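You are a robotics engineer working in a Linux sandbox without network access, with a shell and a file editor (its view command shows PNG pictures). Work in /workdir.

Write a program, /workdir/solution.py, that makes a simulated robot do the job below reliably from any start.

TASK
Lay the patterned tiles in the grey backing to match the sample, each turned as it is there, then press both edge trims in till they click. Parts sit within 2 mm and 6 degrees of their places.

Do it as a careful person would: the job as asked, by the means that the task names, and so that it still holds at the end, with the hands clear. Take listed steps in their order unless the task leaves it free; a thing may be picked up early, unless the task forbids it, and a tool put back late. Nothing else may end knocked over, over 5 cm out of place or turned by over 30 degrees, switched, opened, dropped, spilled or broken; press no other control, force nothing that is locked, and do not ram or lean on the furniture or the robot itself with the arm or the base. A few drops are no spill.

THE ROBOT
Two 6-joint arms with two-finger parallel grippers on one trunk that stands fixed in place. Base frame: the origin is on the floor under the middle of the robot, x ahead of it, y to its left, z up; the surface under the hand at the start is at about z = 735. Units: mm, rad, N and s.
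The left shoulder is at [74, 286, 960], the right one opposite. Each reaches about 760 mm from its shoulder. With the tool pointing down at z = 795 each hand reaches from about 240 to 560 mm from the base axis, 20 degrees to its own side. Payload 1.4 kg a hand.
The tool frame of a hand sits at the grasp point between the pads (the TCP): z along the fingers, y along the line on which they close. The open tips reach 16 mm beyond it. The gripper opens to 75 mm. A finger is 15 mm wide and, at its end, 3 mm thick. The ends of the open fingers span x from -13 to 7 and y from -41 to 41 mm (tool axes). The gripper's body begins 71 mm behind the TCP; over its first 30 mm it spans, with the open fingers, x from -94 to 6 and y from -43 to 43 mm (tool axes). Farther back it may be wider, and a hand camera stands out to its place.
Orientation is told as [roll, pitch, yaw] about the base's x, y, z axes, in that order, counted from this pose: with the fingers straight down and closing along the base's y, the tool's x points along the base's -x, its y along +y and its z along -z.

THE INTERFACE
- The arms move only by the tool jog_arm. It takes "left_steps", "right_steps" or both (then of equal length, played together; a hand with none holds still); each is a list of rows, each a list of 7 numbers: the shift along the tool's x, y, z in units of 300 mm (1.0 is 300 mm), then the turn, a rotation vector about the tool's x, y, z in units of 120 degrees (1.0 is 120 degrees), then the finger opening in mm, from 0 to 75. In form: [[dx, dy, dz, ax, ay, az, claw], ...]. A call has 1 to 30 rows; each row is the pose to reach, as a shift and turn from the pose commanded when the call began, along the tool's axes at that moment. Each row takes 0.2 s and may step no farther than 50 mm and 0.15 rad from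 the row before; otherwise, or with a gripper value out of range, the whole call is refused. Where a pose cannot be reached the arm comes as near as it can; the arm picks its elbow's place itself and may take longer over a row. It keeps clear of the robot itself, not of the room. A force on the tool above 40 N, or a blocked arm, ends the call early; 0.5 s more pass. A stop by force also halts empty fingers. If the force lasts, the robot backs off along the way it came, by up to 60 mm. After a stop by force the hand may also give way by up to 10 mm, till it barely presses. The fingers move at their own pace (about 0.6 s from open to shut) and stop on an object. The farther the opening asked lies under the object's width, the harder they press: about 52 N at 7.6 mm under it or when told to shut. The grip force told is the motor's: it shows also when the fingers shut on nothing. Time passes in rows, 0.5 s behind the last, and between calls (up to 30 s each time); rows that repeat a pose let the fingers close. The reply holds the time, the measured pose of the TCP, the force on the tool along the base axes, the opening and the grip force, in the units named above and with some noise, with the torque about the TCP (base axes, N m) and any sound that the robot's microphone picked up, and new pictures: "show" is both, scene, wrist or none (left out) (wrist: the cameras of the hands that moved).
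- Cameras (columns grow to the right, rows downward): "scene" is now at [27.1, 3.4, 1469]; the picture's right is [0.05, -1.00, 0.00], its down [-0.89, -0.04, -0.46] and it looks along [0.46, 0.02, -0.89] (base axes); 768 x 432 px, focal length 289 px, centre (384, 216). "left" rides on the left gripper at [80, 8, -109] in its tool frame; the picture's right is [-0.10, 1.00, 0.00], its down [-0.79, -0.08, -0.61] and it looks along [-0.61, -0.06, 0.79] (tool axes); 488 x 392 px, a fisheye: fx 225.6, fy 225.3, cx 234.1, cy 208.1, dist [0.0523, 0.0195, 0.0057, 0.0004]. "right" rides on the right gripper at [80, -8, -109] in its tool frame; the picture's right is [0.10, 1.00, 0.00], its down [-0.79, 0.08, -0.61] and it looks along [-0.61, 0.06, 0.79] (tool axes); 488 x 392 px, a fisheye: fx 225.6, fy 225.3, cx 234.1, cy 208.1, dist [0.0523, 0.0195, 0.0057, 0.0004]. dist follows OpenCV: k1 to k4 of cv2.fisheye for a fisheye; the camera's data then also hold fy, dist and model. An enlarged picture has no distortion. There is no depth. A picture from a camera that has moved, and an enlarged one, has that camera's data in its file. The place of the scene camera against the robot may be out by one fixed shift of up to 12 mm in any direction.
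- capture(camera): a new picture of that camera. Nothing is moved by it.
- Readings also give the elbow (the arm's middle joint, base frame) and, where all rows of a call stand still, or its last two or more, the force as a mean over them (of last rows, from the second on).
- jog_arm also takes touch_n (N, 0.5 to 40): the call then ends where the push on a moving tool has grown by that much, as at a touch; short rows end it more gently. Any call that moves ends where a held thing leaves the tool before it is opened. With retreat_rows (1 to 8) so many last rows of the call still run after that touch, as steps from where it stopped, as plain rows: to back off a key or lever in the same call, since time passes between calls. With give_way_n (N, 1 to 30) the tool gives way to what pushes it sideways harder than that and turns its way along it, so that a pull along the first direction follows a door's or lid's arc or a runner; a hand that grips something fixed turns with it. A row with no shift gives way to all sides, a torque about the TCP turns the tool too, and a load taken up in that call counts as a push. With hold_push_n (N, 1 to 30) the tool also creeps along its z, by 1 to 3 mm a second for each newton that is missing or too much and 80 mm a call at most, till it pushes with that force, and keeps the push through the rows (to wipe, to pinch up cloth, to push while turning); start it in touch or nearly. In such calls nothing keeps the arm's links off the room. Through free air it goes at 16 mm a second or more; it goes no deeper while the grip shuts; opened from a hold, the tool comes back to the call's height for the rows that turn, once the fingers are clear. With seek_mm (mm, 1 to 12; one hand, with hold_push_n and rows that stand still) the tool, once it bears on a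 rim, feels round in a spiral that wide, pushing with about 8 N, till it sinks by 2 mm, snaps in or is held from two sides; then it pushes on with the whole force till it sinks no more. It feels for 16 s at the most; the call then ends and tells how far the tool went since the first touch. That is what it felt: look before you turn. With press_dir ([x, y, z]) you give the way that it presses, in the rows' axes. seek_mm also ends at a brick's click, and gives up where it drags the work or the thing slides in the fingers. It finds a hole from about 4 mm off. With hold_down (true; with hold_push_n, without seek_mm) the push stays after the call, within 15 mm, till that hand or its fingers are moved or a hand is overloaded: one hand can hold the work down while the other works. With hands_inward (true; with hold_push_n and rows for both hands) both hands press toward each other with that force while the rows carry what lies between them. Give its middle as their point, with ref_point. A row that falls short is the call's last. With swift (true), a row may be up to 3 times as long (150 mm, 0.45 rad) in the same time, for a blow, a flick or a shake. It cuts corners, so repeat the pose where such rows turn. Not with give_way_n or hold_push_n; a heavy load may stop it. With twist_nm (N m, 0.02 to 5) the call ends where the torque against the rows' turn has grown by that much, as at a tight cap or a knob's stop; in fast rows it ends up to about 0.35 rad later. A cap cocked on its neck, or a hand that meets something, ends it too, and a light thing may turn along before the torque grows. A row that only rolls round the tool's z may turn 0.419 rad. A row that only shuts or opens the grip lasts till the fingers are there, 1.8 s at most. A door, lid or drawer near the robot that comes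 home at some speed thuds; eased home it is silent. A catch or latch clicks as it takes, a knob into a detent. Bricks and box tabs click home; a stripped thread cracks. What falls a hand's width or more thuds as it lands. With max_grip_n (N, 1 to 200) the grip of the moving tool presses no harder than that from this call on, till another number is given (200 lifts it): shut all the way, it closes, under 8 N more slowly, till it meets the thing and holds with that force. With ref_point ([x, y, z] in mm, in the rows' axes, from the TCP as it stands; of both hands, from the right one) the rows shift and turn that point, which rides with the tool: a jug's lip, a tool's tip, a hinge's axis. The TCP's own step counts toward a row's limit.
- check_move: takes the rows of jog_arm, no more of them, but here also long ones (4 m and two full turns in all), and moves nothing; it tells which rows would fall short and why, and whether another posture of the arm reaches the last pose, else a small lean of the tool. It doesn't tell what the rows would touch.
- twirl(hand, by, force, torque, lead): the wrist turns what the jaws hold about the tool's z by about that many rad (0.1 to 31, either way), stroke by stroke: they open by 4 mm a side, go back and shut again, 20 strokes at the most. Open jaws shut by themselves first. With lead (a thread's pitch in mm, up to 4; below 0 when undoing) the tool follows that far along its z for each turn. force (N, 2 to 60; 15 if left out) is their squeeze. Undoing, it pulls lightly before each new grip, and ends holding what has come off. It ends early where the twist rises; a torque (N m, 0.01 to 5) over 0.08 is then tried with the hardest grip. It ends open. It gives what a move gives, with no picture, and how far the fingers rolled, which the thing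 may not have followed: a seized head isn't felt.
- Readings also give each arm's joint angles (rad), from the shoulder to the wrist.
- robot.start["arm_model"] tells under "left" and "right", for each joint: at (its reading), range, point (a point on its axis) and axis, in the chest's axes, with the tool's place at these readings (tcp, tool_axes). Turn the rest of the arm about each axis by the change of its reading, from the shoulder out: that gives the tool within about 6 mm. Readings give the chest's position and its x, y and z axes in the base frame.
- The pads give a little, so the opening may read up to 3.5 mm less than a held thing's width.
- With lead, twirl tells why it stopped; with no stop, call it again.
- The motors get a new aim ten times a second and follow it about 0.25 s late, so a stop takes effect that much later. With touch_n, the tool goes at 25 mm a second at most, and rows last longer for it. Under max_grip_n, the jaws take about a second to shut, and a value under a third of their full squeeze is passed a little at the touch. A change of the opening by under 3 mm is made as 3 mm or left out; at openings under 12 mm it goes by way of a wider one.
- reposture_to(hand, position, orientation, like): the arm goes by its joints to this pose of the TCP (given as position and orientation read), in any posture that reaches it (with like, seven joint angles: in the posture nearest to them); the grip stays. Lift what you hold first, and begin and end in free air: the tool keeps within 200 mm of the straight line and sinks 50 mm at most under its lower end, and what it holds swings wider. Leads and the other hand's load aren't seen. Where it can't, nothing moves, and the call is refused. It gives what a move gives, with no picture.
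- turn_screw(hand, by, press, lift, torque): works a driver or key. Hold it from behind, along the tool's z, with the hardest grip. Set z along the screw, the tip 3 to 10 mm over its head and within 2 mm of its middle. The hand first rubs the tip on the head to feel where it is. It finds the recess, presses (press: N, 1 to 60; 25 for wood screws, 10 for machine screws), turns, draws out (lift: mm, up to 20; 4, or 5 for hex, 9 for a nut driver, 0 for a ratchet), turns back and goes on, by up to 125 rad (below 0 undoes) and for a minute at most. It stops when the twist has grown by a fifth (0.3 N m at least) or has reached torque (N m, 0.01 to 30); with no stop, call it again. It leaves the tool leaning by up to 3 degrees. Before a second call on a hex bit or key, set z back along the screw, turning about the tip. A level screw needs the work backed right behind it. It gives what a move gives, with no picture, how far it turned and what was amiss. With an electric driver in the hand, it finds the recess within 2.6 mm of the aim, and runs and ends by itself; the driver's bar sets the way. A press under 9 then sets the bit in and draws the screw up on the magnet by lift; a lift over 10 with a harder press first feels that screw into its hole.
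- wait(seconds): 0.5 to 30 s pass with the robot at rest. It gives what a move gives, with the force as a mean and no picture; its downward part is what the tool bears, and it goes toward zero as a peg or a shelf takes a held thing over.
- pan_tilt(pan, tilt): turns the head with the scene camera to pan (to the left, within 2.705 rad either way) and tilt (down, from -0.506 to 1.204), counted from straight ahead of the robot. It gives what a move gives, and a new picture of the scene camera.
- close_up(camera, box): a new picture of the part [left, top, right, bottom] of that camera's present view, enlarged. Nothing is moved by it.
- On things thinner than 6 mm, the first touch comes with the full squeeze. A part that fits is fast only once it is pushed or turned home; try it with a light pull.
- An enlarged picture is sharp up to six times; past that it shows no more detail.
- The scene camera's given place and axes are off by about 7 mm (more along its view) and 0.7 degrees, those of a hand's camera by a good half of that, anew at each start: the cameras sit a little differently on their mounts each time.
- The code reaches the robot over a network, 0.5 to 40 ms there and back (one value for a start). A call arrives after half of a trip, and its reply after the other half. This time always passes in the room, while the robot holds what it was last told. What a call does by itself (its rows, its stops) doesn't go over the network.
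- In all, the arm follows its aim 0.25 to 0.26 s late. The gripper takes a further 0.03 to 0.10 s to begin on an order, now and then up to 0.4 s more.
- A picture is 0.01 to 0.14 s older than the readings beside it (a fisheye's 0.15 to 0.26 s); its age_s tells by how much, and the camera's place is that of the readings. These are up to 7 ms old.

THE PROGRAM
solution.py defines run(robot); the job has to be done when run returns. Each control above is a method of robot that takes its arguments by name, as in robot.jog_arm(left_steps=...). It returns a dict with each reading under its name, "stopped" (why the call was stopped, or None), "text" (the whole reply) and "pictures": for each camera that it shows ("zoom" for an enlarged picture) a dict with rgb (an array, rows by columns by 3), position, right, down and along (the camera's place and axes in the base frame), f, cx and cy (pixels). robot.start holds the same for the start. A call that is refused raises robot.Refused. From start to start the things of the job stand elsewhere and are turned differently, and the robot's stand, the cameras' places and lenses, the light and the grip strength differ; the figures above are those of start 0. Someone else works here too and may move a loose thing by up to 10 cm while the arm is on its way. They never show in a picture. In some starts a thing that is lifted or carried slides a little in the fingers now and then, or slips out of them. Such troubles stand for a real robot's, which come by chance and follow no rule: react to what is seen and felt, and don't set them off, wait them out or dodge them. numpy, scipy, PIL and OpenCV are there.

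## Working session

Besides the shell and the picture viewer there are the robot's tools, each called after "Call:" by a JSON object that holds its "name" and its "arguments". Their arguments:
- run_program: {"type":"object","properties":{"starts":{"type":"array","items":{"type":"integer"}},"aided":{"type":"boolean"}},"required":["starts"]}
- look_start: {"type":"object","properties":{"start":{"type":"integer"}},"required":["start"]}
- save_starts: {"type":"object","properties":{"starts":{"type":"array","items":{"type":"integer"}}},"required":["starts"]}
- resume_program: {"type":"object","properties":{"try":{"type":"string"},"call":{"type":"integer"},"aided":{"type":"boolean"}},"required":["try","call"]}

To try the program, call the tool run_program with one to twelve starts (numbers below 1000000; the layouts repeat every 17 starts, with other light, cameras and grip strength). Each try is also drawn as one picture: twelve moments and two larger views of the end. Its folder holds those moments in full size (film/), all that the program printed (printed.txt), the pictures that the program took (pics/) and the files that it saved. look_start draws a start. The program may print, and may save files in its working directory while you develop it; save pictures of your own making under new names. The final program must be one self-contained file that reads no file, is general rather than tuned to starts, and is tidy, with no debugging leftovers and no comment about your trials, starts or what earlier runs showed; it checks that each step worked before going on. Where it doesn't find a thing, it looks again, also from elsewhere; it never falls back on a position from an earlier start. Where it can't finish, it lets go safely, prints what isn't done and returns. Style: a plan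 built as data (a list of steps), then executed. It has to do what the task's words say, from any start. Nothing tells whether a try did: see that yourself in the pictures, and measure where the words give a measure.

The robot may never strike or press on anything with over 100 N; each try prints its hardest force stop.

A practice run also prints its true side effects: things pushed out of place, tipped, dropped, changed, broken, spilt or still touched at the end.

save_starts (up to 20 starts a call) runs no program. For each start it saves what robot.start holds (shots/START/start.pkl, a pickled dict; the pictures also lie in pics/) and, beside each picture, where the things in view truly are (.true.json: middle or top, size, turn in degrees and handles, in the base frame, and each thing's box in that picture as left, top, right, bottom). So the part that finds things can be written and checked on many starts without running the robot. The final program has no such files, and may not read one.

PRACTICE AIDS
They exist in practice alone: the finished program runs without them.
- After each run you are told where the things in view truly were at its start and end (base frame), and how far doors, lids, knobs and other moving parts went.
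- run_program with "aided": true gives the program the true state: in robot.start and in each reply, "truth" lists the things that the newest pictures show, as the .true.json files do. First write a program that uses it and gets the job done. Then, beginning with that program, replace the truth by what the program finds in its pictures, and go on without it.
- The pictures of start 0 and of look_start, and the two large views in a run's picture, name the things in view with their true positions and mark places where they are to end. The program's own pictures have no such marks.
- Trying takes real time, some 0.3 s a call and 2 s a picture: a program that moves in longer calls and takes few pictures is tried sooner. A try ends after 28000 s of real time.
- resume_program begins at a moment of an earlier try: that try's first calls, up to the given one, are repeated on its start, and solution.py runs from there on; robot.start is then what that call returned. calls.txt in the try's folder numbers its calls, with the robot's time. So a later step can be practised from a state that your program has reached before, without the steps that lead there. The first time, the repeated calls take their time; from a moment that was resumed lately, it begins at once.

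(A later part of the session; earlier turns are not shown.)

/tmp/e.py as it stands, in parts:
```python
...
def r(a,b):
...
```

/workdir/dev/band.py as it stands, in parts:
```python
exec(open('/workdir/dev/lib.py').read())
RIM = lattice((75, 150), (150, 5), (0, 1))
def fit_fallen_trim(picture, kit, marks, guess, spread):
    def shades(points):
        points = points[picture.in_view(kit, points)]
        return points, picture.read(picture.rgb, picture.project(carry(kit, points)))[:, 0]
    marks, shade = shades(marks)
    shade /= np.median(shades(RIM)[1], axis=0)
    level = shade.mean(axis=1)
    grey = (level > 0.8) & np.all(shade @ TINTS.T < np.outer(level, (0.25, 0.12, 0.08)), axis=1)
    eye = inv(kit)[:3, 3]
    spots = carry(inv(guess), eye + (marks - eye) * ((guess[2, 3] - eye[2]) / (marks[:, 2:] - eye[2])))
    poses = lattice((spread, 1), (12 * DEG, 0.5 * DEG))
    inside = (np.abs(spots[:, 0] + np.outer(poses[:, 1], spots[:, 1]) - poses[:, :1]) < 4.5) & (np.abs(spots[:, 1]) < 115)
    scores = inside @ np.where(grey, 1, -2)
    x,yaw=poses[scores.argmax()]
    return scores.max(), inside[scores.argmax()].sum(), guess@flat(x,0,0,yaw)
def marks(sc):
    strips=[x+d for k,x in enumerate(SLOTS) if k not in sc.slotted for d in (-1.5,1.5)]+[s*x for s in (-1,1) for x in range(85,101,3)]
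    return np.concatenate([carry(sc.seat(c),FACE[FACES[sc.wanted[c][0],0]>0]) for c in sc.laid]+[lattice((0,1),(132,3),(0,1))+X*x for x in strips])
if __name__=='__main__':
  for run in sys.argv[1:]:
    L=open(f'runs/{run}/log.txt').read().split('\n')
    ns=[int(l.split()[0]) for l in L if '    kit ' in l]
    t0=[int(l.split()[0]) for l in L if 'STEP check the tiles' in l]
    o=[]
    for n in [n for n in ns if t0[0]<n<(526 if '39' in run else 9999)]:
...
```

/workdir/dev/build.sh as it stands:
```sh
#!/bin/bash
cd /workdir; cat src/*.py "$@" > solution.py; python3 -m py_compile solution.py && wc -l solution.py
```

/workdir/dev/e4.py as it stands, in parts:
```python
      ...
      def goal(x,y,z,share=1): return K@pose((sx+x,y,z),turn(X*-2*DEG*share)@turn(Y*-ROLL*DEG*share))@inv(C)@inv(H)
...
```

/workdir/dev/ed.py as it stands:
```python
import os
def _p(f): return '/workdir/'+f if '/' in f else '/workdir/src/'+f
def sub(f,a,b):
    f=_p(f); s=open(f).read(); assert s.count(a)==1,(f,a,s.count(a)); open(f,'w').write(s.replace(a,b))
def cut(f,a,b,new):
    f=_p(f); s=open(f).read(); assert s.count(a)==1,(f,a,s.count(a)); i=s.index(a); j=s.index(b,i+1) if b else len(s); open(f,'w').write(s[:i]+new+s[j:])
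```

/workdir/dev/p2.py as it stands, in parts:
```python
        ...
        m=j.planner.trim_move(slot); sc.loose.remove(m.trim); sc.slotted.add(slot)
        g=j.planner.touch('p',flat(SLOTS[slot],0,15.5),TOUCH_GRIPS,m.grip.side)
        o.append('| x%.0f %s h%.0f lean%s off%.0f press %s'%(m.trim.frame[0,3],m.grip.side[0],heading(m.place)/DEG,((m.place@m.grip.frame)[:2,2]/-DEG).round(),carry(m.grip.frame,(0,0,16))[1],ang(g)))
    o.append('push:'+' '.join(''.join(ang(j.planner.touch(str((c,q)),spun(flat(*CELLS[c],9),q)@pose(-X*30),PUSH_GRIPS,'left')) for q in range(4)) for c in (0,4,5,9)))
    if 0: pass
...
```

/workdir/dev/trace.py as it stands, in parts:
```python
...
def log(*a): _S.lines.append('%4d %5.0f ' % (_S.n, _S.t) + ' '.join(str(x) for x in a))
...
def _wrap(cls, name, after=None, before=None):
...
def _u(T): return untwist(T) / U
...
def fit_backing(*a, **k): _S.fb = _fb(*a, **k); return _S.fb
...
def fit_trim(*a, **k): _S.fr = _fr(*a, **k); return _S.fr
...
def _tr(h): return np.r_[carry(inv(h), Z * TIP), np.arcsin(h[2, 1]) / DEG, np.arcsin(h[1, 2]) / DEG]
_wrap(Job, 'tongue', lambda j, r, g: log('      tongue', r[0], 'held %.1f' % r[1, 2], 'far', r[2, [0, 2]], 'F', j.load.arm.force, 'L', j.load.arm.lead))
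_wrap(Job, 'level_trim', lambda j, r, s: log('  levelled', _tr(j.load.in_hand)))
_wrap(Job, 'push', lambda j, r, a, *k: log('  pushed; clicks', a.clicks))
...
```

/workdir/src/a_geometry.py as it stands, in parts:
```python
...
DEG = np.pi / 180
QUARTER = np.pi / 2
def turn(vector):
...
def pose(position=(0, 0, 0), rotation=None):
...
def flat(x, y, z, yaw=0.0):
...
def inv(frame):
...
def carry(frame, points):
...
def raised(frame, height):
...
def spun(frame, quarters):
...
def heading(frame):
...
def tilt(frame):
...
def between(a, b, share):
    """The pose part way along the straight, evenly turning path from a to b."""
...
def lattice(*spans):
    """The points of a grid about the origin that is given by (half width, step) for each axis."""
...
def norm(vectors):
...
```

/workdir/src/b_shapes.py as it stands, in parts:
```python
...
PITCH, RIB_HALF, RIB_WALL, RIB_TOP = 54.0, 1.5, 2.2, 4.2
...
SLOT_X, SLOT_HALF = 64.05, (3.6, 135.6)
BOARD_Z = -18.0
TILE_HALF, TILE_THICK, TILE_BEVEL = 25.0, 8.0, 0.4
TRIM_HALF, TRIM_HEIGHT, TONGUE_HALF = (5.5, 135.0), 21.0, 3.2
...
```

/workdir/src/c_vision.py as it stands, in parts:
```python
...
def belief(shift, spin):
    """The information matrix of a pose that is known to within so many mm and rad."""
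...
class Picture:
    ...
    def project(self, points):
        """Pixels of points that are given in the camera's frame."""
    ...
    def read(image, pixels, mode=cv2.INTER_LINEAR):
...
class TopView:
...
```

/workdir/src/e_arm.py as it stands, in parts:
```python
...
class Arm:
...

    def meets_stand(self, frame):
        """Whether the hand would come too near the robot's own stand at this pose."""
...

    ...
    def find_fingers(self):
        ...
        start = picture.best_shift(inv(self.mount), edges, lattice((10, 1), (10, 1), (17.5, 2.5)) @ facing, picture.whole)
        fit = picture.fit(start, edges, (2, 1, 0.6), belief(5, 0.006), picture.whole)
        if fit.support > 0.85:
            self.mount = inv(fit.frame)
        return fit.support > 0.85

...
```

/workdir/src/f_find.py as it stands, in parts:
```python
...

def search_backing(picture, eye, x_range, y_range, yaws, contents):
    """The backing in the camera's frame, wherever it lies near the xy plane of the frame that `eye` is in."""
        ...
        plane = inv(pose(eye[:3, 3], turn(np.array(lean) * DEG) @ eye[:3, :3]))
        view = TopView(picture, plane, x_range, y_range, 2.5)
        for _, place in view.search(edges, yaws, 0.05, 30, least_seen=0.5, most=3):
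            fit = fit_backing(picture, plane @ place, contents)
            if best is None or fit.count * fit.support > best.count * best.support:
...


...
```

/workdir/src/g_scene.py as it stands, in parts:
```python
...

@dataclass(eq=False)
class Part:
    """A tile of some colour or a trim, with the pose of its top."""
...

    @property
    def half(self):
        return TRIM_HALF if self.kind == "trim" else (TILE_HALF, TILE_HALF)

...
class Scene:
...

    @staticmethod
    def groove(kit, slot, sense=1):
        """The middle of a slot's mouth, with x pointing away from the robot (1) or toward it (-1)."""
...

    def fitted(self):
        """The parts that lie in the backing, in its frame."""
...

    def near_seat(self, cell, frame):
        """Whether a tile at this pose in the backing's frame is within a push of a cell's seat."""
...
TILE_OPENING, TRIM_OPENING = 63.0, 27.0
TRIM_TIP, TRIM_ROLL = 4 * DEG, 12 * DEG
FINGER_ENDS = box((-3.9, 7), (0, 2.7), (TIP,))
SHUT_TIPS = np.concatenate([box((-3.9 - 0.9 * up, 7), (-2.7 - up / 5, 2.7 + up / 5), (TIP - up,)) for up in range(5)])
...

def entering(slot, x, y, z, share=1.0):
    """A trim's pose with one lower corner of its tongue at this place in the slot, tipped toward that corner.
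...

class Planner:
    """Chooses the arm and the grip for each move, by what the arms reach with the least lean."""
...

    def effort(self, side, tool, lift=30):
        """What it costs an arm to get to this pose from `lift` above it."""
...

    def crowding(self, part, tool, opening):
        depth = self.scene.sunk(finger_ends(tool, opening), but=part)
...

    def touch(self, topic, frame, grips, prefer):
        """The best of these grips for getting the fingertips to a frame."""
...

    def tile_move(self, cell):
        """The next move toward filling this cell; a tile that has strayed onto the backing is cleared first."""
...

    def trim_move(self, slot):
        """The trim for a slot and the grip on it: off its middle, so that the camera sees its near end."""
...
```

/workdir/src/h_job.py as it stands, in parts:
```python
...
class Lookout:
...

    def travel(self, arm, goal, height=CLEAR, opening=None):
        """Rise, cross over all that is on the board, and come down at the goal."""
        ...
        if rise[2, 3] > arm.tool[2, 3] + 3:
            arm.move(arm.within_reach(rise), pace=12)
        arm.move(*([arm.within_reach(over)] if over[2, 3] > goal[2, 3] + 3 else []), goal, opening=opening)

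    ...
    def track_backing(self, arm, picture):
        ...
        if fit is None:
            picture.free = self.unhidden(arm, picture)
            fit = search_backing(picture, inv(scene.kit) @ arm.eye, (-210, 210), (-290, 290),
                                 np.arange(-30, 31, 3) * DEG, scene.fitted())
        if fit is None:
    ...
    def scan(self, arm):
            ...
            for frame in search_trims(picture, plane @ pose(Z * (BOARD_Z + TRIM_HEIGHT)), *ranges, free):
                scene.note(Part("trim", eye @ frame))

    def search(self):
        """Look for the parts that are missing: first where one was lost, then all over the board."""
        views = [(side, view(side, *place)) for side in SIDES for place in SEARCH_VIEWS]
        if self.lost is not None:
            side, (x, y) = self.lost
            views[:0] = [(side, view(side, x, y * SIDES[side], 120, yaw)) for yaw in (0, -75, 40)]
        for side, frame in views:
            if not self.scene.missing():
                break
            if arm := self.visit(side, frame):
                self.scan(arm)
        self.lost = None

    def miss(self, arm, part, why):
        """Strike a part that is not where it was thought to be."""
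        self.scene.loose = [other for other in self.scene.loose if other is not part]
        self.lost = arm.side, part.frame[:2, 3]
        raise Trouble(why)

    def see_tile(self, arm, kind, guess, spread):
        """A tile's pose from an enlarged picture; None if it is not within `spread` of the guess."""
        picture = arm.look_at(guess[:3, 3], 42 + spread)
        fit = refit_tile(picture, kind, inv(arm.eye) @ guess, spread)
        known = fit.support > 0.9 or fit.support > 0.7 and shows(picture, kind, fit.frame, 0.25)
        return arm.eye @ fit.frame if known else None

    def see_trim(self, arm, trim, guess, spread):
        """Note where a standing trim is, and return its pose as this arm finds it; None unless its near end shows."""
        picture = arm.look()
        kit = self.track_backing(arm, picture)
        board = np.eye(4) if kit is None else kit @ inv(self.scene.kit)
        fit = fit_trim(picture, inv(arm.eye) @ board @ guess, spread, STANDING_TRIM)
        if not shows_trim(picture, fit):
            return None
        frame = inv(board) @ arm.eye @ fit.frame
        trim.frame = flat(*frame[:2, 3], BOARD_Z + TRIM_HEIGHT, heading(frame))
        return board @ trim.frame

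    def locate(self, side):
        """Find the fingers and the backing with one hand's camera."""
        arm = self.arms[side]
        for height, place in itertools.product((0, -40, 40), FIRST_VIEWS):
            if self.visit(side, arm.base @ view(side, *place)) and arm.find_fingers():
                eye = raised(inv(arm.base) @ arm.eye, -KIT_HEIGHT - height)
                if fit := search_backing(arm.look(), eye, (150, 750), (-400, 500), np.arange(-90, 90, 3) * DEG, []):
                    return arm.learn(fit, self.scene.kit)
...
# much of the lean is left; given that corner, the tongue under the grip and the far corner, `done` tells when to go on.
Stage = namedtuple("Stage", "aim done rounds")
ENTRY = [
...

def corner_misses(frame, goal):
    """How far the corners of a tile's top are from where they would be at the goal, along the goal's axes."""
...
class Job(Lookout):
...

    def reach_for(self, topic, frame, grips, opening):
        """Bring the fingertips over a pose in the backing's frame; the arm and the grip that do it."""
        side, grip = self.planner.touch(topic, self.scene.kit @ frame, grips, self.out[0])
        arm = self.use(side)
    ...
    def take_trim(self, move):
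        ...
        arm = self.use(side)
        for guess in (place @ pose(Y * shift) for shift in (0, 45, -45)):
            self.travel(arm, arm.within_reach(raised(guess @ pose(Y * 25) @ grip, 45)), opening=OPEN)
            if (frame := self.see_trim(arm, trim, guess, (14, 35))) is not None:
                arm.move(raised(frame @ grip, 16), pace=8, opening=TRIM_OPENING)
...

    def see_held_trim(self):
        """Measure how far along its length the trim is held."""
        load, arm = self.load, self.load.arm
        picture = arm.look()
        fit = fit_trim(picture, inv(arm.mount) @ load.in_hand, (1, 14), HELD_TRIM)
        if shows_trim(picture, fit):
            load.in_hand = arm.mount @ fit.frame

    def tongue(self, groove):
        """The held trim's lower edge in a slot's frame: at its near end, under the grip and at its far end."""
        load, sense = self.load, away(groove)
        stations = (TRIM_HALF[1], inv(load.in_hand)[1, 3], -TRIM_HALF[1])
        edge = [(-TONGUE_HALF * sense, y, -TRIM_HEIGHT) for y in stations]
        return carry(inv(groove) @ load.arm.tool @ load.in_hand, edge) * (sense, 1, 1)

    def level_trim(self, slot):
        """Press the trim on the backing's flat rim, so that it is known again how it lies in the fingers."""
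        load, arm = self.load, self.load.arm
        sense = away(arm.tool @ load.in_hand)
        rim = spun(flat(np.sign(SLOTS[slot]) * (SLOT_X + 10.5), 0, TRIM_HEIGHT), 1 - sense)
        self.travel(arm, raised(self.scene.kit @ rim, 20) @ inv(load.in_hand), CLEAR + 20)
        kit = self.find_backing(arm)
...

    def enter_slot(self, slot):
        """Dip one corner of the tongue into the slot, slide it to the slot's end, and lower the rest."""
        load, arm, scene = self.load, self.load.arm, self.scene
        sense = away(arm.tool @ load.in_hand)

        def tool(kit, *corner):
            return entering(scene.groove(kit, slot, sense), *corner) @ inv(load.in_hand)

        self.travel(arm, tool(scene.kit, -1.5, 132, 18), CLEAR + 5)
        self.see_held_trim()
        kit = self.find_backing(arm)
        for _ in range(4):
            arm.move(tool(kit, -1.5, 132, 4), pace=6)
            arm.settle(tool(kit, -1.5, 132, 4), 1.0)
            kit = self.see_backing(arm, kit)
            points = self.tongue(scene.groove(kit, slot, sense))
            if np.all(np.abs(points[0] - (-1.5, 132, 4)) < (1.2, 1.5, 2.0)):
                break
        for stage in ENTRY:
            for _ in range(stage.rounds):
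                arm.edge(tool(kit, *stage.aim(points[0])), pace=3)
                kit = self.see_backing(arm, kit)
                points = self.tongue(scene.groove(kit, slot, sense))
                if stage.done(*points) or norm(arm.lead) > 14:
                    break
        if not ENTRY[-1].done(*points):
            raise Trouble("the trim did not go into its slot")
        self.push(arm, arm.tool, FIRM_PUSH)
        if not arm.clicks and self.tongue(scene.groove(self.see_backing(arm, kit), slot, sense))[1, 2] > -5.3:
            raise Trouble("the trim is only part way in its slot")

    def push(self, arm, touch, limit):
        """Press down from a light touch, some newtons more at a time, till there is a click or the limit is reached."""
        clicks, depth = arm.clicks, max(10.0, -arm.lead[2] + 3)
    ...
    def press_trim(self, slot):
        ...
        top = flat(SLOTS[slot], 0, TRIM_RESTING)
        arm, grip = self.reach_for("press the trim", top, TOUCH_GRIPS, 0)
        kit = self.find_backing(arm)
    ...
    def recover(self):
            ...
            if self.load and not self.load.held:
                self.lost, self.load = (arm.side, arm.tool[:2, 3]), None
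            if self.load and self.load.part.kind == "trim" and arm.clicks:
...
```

```bash
cd /workdir; rm -rf /tmp/src0; cp -r src /tmp/src0; cp dev/trace.py dev/p2.py /tmp/; cat > /tmp/e1.py <<'E'
exec(open('dev/ed.py').read())
sub('e_arm.py','''        fit = picture.fit(start, edges, (2, 1, 0.6), belief(5, 0.006), picture.whole)
        if fit.support > 0.85:
            self.mount = inv(fit.frame)
        return fit.support > 0.85''','''        fit = picture.fit(start, edges, (3, 2, 1, 0.6), belief(8, 0.02), picture.whole)
        if fit.support > 0.78:
            self.mount = inv(fit.frame)
        return fit.support > 0.78''')
cut('e_arm.py','    def meets_stand','    @property\n    def tool','''    def intrusion(self, frame):
        """How far the hand would reach into the space that the robot keeps free before its stand."""
        corners = carry(self.chain.forward(self.solve(frame))[0], HAND_CORNERS)
        return (STAND_FRONT - corners[corners[:, 2] < STAND_TOP, 0]).max(initial=0.0)

''')
g='g_scene.py'
cut(g,'def entering(','class Planner','''def mouth(slot, trim):
    """The middle of a slot's mouth in the backing's frame, facing the same way as a trim at this pose."""
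    return spun(flat(SLOTS[slot], 0, 0), 1 - away(trim))


def entering(groove, lean, x, y, z, share=1.0):
    """A trim's pose with one lower corner of its tongue at this place in the slot, tipped toward that corner.

    `lean` is 1 or -1 and picks the corner.  x counts from the middle of the slot, away from the corner's side;
    y runs toward the end that the camera sees.
    """
    tipped = turn(-X * TRIM_TIP * share) @ turn(-Y * TRIM_ROLL * share * lean)
    return groove @ pose((x * lean, y, z), tipped) @ pose((TONGUE_HALF * lean, -TRIM_HALF[1], TRIM_HEIGHT))


''')
cut(g,'    def effort(','    def crowding','''    def effort(self, side, tool, lifts=(30,)):
        """What it costs an arm to get to this pose, and to the same one raised by each of the lifts."""
        arm, room = self.arms[side], np.inf
        for lift in (0, *lifts):
            room = min(room, arm.room(raised(tool, lift)))
            if room < 0.05:
                return np.inf
        intrusion = arm.intrusion(raised(tool, min(0, *lifts)))
        if intrusion > 8 or self.scene.near_sample(carry(tool, HAND_POINTS)):
            return np.inf
        return 1.3 * (np.pi - tilt(tool)) ** 2 + 2 * max(0.0, 0.15 - room) + intrusion / 4

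''')
cut(g,'    def touch(','    def tile_move','''    def touch(self, topic, frame, grips, lifts, prefer):
        """The best of these grips for getting the fingertips to a frame."""
        costs = [self.effort(side, frame @ grip, lifts) + 0.1 * (side != prefer) for side, grip in grips]
        return grips[self.cheapest(topic, costs)]

''')
cut(g,'    def trim_move(',None,'''    def entry_costs(self, side, groove, grip):
        """The cost of tipping a held trim into its slot, for each way that it can lean."""
        return [self.effort(side, entering(groove, lean, 0, TRIM_HALF[1], 0) @ grip) for lean in TRIM_LEANS]

    def trim_lean(self, side, groove, grip):
        return TRIM_LEANS[self.cheapest("tip the trim into its slot", self.entry_costs(side, groove, grip))]

    def trim_move(self, slot):
        """The trim for a slot and the grip on it: off its middle, so that the camera sees its near end."""
        scene, moves, costs = self.scene, [], []
        trims = [part for part in scene.loose if part.kind == "trim"]
        if not trims:
            raise Trouble("no trim is to be found")
        for trim, side, flip, offset, pitch in itertools.product(trims, SIDES, (0, 2), (45, 65), LEANS[:4]):
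            place, square = spun(trim.frame, flip), hand(0, offset, -TRIM_DEPTH, -QUARTER, pitch)
            groove = scene.kit @ mouth(slot, place)
            cost = self.effort(side, raised(groove, TRIM_RESTING) @ square, PRESSING)
            cost += min(self.entry_costs(side, groove, square)) + offset / 100 + norm((groove - place)[:2, 3]) / 200
            for roll in ROLLS if np.isfinite(cost) else ():
                grip = pose(-Z * (TRIM_DEPTH + 5 * abs(roll)), turn(-Y * roll * away(place))) @ raised(square, TRIM_DEPTH)
                effort = self.effort(side, place @ grip, (12,))
                if np.isfinite(effort):
                    moves.append(TrimMove(trim, place, Grip(side, grip)))
                    costs.append(cost + effort + 6 * abs(roll) + self.crowding(trim, place @ grip, TRIM_OPENING))
                    break
        return moves[self.cheapest("carry a trim", costs)]
''')
sub(g,'TRIM_TIP, TRIM_ROLL = 4 * DEG, 12 * DEG\n','TRIM_TIP, TRIM_ROLL, TRIM_LEANS = 4 * DEG, 12 * DEG, (1, -1)\n# How far over and under the place of a touch the aim has to go; the soft joints press only from far under it.\nTOUCHING, PRESSING = (20,), (20, -105)\n')
sub(g,'''    def near_seat(''','''    def standing(self, frame):
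        """The pose of a trim that stands upright at this place: on the tiles, on the backing's rim or on the board."""
        on_tiles = abs(carry(inv(self.kit), frame[:3, 3])[0]) < PITCH + 2
        floor = TILE_THICK * on_tiles if self.on_backing(frame) else BOARD_Z
        return flat(*frame[:2, 3], floor + TRIM_HEIGHT, heading(frame))

    def marks(self):
        """Points in the backing's frame that do not look grey: on the patterns, in empty slots and beside them."""
        points = [carry(self.seat(cell), FACE[FACES[self.wanted[cell][0], 0] > 0]) for cell in self.laid]
        for slot in set(range(len(SLOTS))) - self.slotted:
            lines = SLOTS[slot] + np.sign(SLOTS[slot]) * np.r_[-1.5, 1.5, 21:37:3]
            points += [lattice((0, 1), (132, 3), (0, 1)) + X * x for x in lines]
        return np.concatenate(points)

    def near_seat(''')
cut(g,'    @staticmethod\n    def groove','    def fitted','')
sub('f_find.py','TINTS = ','RIM = lattice((75, 150), (150, 5), (0, 1))\nTINTS = ')
open('src/f_find.py','a').write('''

def fit_fallen_trim(picture, kit, marks, guess, spread):
    """The pose in the backing's frame of a trim that stands on it within `spread` of the guess, or None.

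    The trim's top is the band in which the marks, seen from above, look as grey as the backing's rim.
    """
    marks, rim = (points[picture.in_view(kit, points)] for points in (marks, RIM))
    if min(len(marks), len(rim)) < 20:
        return None
    shade, white = (picture.read(picture.rgb, picture.project(carry(kit, points)))[:, 0] for points in (marks, rim))
    shade /= np.median(white, axis=0) + 1
    level = shade.mean(axis=1)
    grey = (level > 0.8) & np.all(shade @ TINTS.T < np.outer(level, (0.25, 0.12, 0.08)), axis=1)
    eye = inv(kit)[:3, 3]
    x, y, _ = carry(inv(guess), eye + (marks - eye) * ((guess[2, 3] - eye[2]) / (marks[:, 2:] - eye[2]))).T
    bands = lattice((spread, 1), (12 * DEG, 0.5 * DEG))
    inside = (np.abs(x + np.outer(bands[:, 1], y) - bands[:, :1]) < 4.5) & (np.abs(y) < 115)
    scores = inside @ np.where(grey, 1, -2)
    best = scores.argmax()
    if scores[best] < max(15, 0.5 * inside[best].sum()):
        return None
    return guess @ flat(bands[best, 0], 0, 0, bands[best, 1])
''')
sub('f_find.py','def search_backing(picture, eye, x_range, y_range, yaws, contents):','def search_backing(picture, eye, x_range, y_range, yaws, contents=(), free=None):')
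sub('f_find.py','TopView(picture, plane, x_range, y_range, 2.5)','TopView(picture, plane, x_range, y_range, 2.5, free)')
sub('f_find.py','fit_backing(picture, plane @ place, contents)','fit_backing(picture, plane @ place, contents, free)')
f='h_job.py'
sub(f,'''            picture.free = self.unhidden(arm, picture)
            fit = search_backing(picture, inv(scene.kit) @ arm.eye, (-210, 210), (-290, 290),
                                 np.arange(-30, 31, 3) * DEG, scene.fitted())''','''            fit = search_backing(picture, inv(scene.kit) @ arm.eye, (-210, 210), (-290, 290),
                                 np.arange(-30, 31, 3) * DEG, scene.fitted(), self.unhidden(arm, picture))''')
sub(f,'np.arange(-90, 90, 3) * DEG, []):','np.arange(-90, 90, 3) * DEG):')
sub(f,'def travel(self, arm, goal, height=CLEAR, opening=None):','def travel(self, arm, goal, height=CLEAR, opening=None, pace=24):')
sub(f,'''            arm.move(arm.within_reach(rise), pace=12)
        arm.move(*([arm.within_reach(over)] if over[2, 3] > goal[2, 3] + 3 else []), goal, opening=opening)''','''            arm.move(arm.within_reach(rise), pace=min(12, pace))
        arm.move(*([arm.within_reach(over)] if over[2, 3] > goal[2, 3] + 3 else []), goal, pace=pace, opening=opening)''')
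cut(f,'''                scene.note(Part("trim", eye @ frame))''','    def see_tile(','''                scene.note(Part("trim", eye @ frame))
            if kit is not None and self.lost and abs((eye - self.lost.frame)[0, 3]) < 50:
                if (frame := self.spot_fallen_trim(picture, plane @ scene.kit, self.lost.frame, 40)) is not None:
                    scene.note(Part("trim", frame))

    def spot_fallen_trim(self, picture, kit, guess, spread):
        """Where a trim stands on the backing, which is at `kit` in the camera's frame; None if not near the guess."""
        scene = self.scene
        if not scene.on_backing(guess, spread):
            return None
        frame = fit_fallen_trim(picture, kit, scene.marks(), inv(scene.kit) @ scene.standing(guess), spread)
        return scene.standing(scene.kit @ frame) if frame is not None and scene.on_backing(scene.kit @ frame) else None

    def search(self):
        """Look for the parts that are missing: first where one was lost, then all over the board."""
        views = [(side, view(side, *place)) for side in SIDES for place in SEARCH_VIEWS]
        if self.lost:
            side, (x, y) = self.lost.side, self.lost.frame[:2, 3]
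            views[:0] = [(side, view(side, x, y * SIDES[side], 120, yaw)) for yaw in (-75, 0, 40)]
        for side, frame in views:
            if not self.scene.missing():
                self.lost = None
                break
            if arm := self.visit(side, frame):
                self.scan(arm)

    def miss(self, arm, part, why):
        """Strike a part that is not where it was thought to be."""
        self.scene.loose = [other for other in self.scene.loose if other is not part]
        self.lost = Loss(arm.side, part.frame)
        raise Trouble(why)

''')
sub(f,'''@dataclass
class Load:''','''# The arm that missed or lost a part, and the pose that the part last had.
Loss = namedtuple("Loss", "side frame")


@dataclass
class Load:''')
cut(f,'    def see_trim(','    def locate(','''    def see_trim(self, arm, trim, guess, spread):
        """Note where a standing trim is, and return its pose as this arm finds it; None if it is not near the guess."""
        scene, picture = self.scene, arm.look()
        kit = self.track_backing(arm, picture)
        board = np.eye(4) if kit is None else kit @ inv(scene.kit)
        plane = inv(arm.eye) @ board
        if scene.on_backing(guess):
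            frame = self.spot_fallen_trim(picture, plane @ scene.kit, guess, spread[0])
        else:
            fit = fit_trim(picture, plane @ guess, spread, STANDING_TRIM)
            frame = scene.standing(inv(plane) @ fit.frame) if shows_trim(picture, fit) else None
        if frame is None:
            return None
        trim.frame = frame
        return board @ frame

''')
sub(f,'''    def reach_for(self, topic, frame, grips, opening):''','''    def reach_for(self, topic, frame, grips, opening, lifts=TOUCHING):''')
sub(f,'self.scene.kit @ frame, grips, self.out[0])','self.scene.kit @ frame, grips, lifts, self.out[0])')
sub(f,'top, TOUCH_GRIPS, 0)','top, TOUCH_GRIPS, 0, PRESSING)')
sub(f,'self.lost, self.load = (arm.side, arm.tool[:2, 3]), None','self.lost, self.load = Loss(arm.side, arm.tool @ self.load.in_hand), None')
sub(f,'''        for guess in (place @ pose(Y * shift) for shift in (0, 45, -45)):
            self.travel(arm, arm.within_reach(raised(guess @ pose(Y * 25) @ grip, 45)), opening=OPEN)
            if (frame := self.see_trim(arm, trim, guess, (14, 35))) is not None:''','''        for shift in (25, 85, -55, 145):
            self.travel(arm, arm.within_reach(raised(place @ pose(Y * shift) @ grip, 45)), opening=OPEN)
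            if (frame := self.see_trim(arm, trim, place, (14, 120))) is not None:''')
cut(f,'    def see_held_trim(','    def level_trim(','''    def see_held_trim(self):
        """Measure how far along its length the trim is held."""
        load, arm = self.load, self.load.arm
        picture, guess = arm.look(), inv(arm.mount) @ load.in_hand
        for spread in (14, 40):
            fit = fit_trim(picture, guess, (1, spread), HELD_TRIM)
            if shows_trim(picture, fit):
                load.in_hand = load.in_hand @ pose(Y * (inv(guess) @ fit.frame)[1, 3])
                return

    def tongue(self, groove, lean):
        """The held trim's lower edge in a slot's frame: at its near end, under the grip and at its far end."""
        load = self.load
        stations = (TRIM_HALF[1], inv(load.in_hand)[1, 3], -TRIM_HALF[1])
        edge = [(-TONGUE_HALF * lean, y, -TRIM_HEIGHT) for y in stations]
        return carry(inv(groove) @ load.arm.tool @ load.in_hand, edge) * (lean, 1, 1)

''')
sub(f,'raised(self.scene.kit @ rim, 20) @ inv(load.in_hand), CLEAR + 20)','raised(self.scene.kit @ rim, 20) @ inv(load.in_hand), CLEAR + 3, pace=9)')
cut(f,'    def enter_slot(','    def push(','''    def enter_slot(self, slot):
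        """Dip one corner of the tongue into the slot, slide it to the slot's end, and lower the rest."""
        load, arm, scene = self.load, self.load.arm, self.scene
        groove = mouth(slot, arm.tool @ load.in_hand)
        lean = self.planner.trim_lean(arm.side, scene.kit @ groove, inv(load.in_hand))

        def tool(kit, *corner):
            return entering(kit @ groove, lean, *corner) @ inv(load.in_hand)

        self.travel(arm, raised(tool(scene.kit, *OVER_SLOT), 14), pace=9)
        self.see_held_trim()
        kit = self.find_backing(arm)
        for _ in range(4):
            arm.move(tool(kit, *OVER_SLOT), pace=6)
            arm.settle(tool(kit, *OVER_SLOT), 1.0)
            kit = self.see_backing(arm, kit)
            points = self.tongue(kit @ groove, lean)
            if np.all(np.abs(points[0] - OVER_SLOT) < (1.2, 1.5, 2.0)):
                break
        for _ in range(16):
            stages = [stage for stage in ENTRY if not stage.done(*points)]
            if ENTRY[-1] not in stages or norm(arm.lead) > 20:
                break
            arm.edge(tool(kit, *stages[0].aim(points[0])), pace=3)
            kit = self.see_backing(arm, kit)
            points = self.tongue(kit @ groove, lean)
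        if not ENTRY[-1].done(*points):
            raise Trouble("the trim did not go into its slot")
        self.push(arm, arm.tool, FIRM_PUSH)
        if not arm.clicks and self.tongue(self.see_backing(arm, kit) @ groove, lean)[1, 2] > -5.3:
            raise Trouble("the trim is only part way in its slot")

''')
cut(f,'Stage = namedtuple','def corner_misses','''Stage = namedtuple("Stage", "aim done")
OVER_SLOT = np.array([-1.5, 132.0, 4.0])
ENTRY = [
    Stage(lambda near: (-3.4 if near[2] < 1.5 else -2.0, 132.5, max(near[2] - 3.5, -4.5), 1.0),
          lambda near, held, far: near[2] < -2.8),
    Stage(lambda near: (-3.2, 137.5, -4.5, 0.55), lambda near, held, far: near[1] > 133.8),
    Stage(lambda near: (-3.2, 137.0, -6.0, 0.25), lambda near, held, far: far[2] < 2.5),
    Stage(lambda near: (-3.2, 136.5, -8.5, 0.0), lambda near, held, far: held[2] < -3.5 and far[2] < -2.5),
]


''')
sub(f,'''        sense = away(arm.tool @ load.in_hand)
        rim = spun(flat(np.sign(SLOTS[slot]) * (SLOT_X + 10.5), 0, TRIM_HEIGHT), 1 - sense)
''','''        rim = pose((np.sign(SLOTS[slot]) * 10.5, 0, TRIM_HEIGHT)) @ mouth(slot, arm.tool @ load.in_hand)
''')
sub('dev/trace.py',"lambda j, r, g: log('      tongue',","lambda j, r, g, l: log('      tongue', l * away(g),")
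sub('dev/trace.py',"_wrap(Job, 'level_trim'","_wrap(Job, 'spot_fallen_trim', lambda j, r, p, k, g, s: log('    fallen', _u(g)[[0, 1, 2, 5]], None if r is None else _u(r)[[0, 1, 2, 5]]))\n_wrap(Job, 'level_trim'")
sub('dev/p2.py',"TOUCH_GRIPS,m.grip.side)","TOUCH_GRIPS,PRESSING,m.grip.side)")
sub('dev/p2.py',"PUSH_GRIPS,'left')","PUSH_GRIPS,TOUCHING,'left')")
sub('dev/p2.py',"        o.append('| x%.0f","        o.append('| %s'%np.round(j.planner.entry_costs(m.grip.side,mouth(slot,m.place),hand(0,45,-8.5,-QUARTER,-10*DEG)),2)+' x%.0f")
E
python3 /tmp/e1.py && dev/build.sh dev/trace.py && python3 dev/p2.py | grep -v "^   " | sed -e 's/^\([0-9]*\) [^|]*|/\1 |/' -e 's/push:.*//'
```

```text
1908 solution.py
0 | [0.13 0.13] x-145 l h16 lean[-0. -0.] off44 press l0 | [ inf 0.13] x176 r h178 lean[-10. -19.] off59 press r20 
1 | [0.13 0.13] x189 r h169 lean[ -2. -10.] off38 press r0 | [0.13 0.13] x-142 l h-4 lean[ 4. -0.] off44 press l0 
2 | [0.13 0.13] x-163 l h-1 lean[-0. -0.] off44 press l0 | [0.13 0.13] x133 l h-4 lean[-3. 10.] off38 press l0 
3 | [0.13 0.13] x130 l h0 lean[-10.  10.] off38 press l0 | [0.13  inf] x194 l h1 lean[-21.  19.] off39 press l0 
4 | [0.13 0.13] x130 l h0 lean[-2. 20.] off39 press l0 | [ inf 0.13] x193 r h178 lean[ -8. -19.] off39 press r20 
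5 | [0.13 0.13] x130 l h0 lean[-11.  20.] off59 press l0 | [0.13  inf] x175 l h0 lean[-20.  20.] off59 press l10 
6 | [0.13 0.13] x130 l h0 lean[-10.  10.] off38 press l0 | [0.13  inf] x175 l h0 lean[-19.  10.] off38 press l0 
7 | [0.13 0.13] x130 r h180 lean[ -2. -20.] off39 press r0 | [ inf 0.13] x175 r h180 lean[ -9. -20.] off59 press r20 
8 | [0.13 0.13] x130 l h0 lean[-0. 10.] off38 press l0 | [0.13 0.13] x175 l h0 lean[-2. 20.] off39 press l0 
9 | [0.13 0.13] x130 l h0 lean[-0. -0.] off44 press l0 | [0.13 0.13] x175 l h0 lean[-0. -0.] off44 press l0 
10 | [0.13 0.13] x130 l h0 lean[-0. -0.] off44 press l0 | [0.13 0.13] x175 l h0 lean[-0. -0.] off44 press l0 
```

```bash
cd /workdir; cat > /tmp/e2.py <<'E'
exec(open('dev/ed.py').read())
g='g_scene.py'
sub(g,'''        trims = [part for part in scene.loose if part.kind == "trim"]
        if not trims:''','''        trims = sorted((part for part in scene.loose if part.kind == "trim"),
                       key=lambda trim: (not scene.on_backing(trim.frame), trim.frame[0, 3]))
        if not trims:''')
sub(g,'+ offset / 100 + norm((groove - place)[:2, 3]) / 200','+ offset / 100 + 2 * trims.index(trim)')
E
python3 /tmp/e2.py; cat > dev/fault.py <<'E'

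_rng = None; _dropped = set()
def _seed(j):
    global _rng
    if _rng is None: _rng = np.random.default_rng(int(abs(j.arms['left'].robot.start['left_position'][0]) * 1000 + abs(j.arms['right'].robot.start['right_position'][1]) * 10))
    return _rng
def _offset(j, opening):
    l = j.load; r = _seed(j)
    if l.part.kind != 'trim' and l.move.spot is None and l.move.cell not in _dropped and r.random() < 0.3:
        _dropped.add(l.move.cell); a = r.uniform(0, 2 * np.pi); d = r.uniform(2.5, 5); yaw = r.uniform(-6, 6) * DEG
        t = l.arm.tool @ l.in_hand
        goal = pose((d * np.cos(a), d * np.sin(a), 3.5)) @ t @ flat(0, 0, 0, yaw) @ inv(l.in_hand)
        l.arm.move(raised(l.arm.tool, 3.5), pace=4); l.arm.move(goal, pace=4)
        log('FAULT tile', l.move.cell, np.round([d * np.cos(a), d * np.sin(a), yaw / DEG], 1))
_wrap(Job, 'let_go', None, _offset)
def _drop(j, slot):
    l = j.load; r = _seed(j)
    if ('t', slot) not in _dropped:
        _dropped.add(('t', slot))
        rim = pose((np.sign(SLOTS[slot]) * 10.5, 0, TRIM_HEIGHT + 20)) @ mouth(slot, l.arm.tool @ l.in_hand)
        goal = between(l.arm.tool, j.scene.kit @ rim @ inv(l.in_hand), r.uniform(0.3, 1.03))
        j.travel(l.arm, goal, CLEAR + 3, pace=9); log('FAULT trim', _u(l.arm.tool @ l.in_hand)); l.arm.grip(24)
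        raise Trouble('forced drop')
_wrap(Job, 'level_trim', None, _drop)
E
dev/build.sh dev/trace.py dev/fault.py
```

```text
1933 solution.py
```

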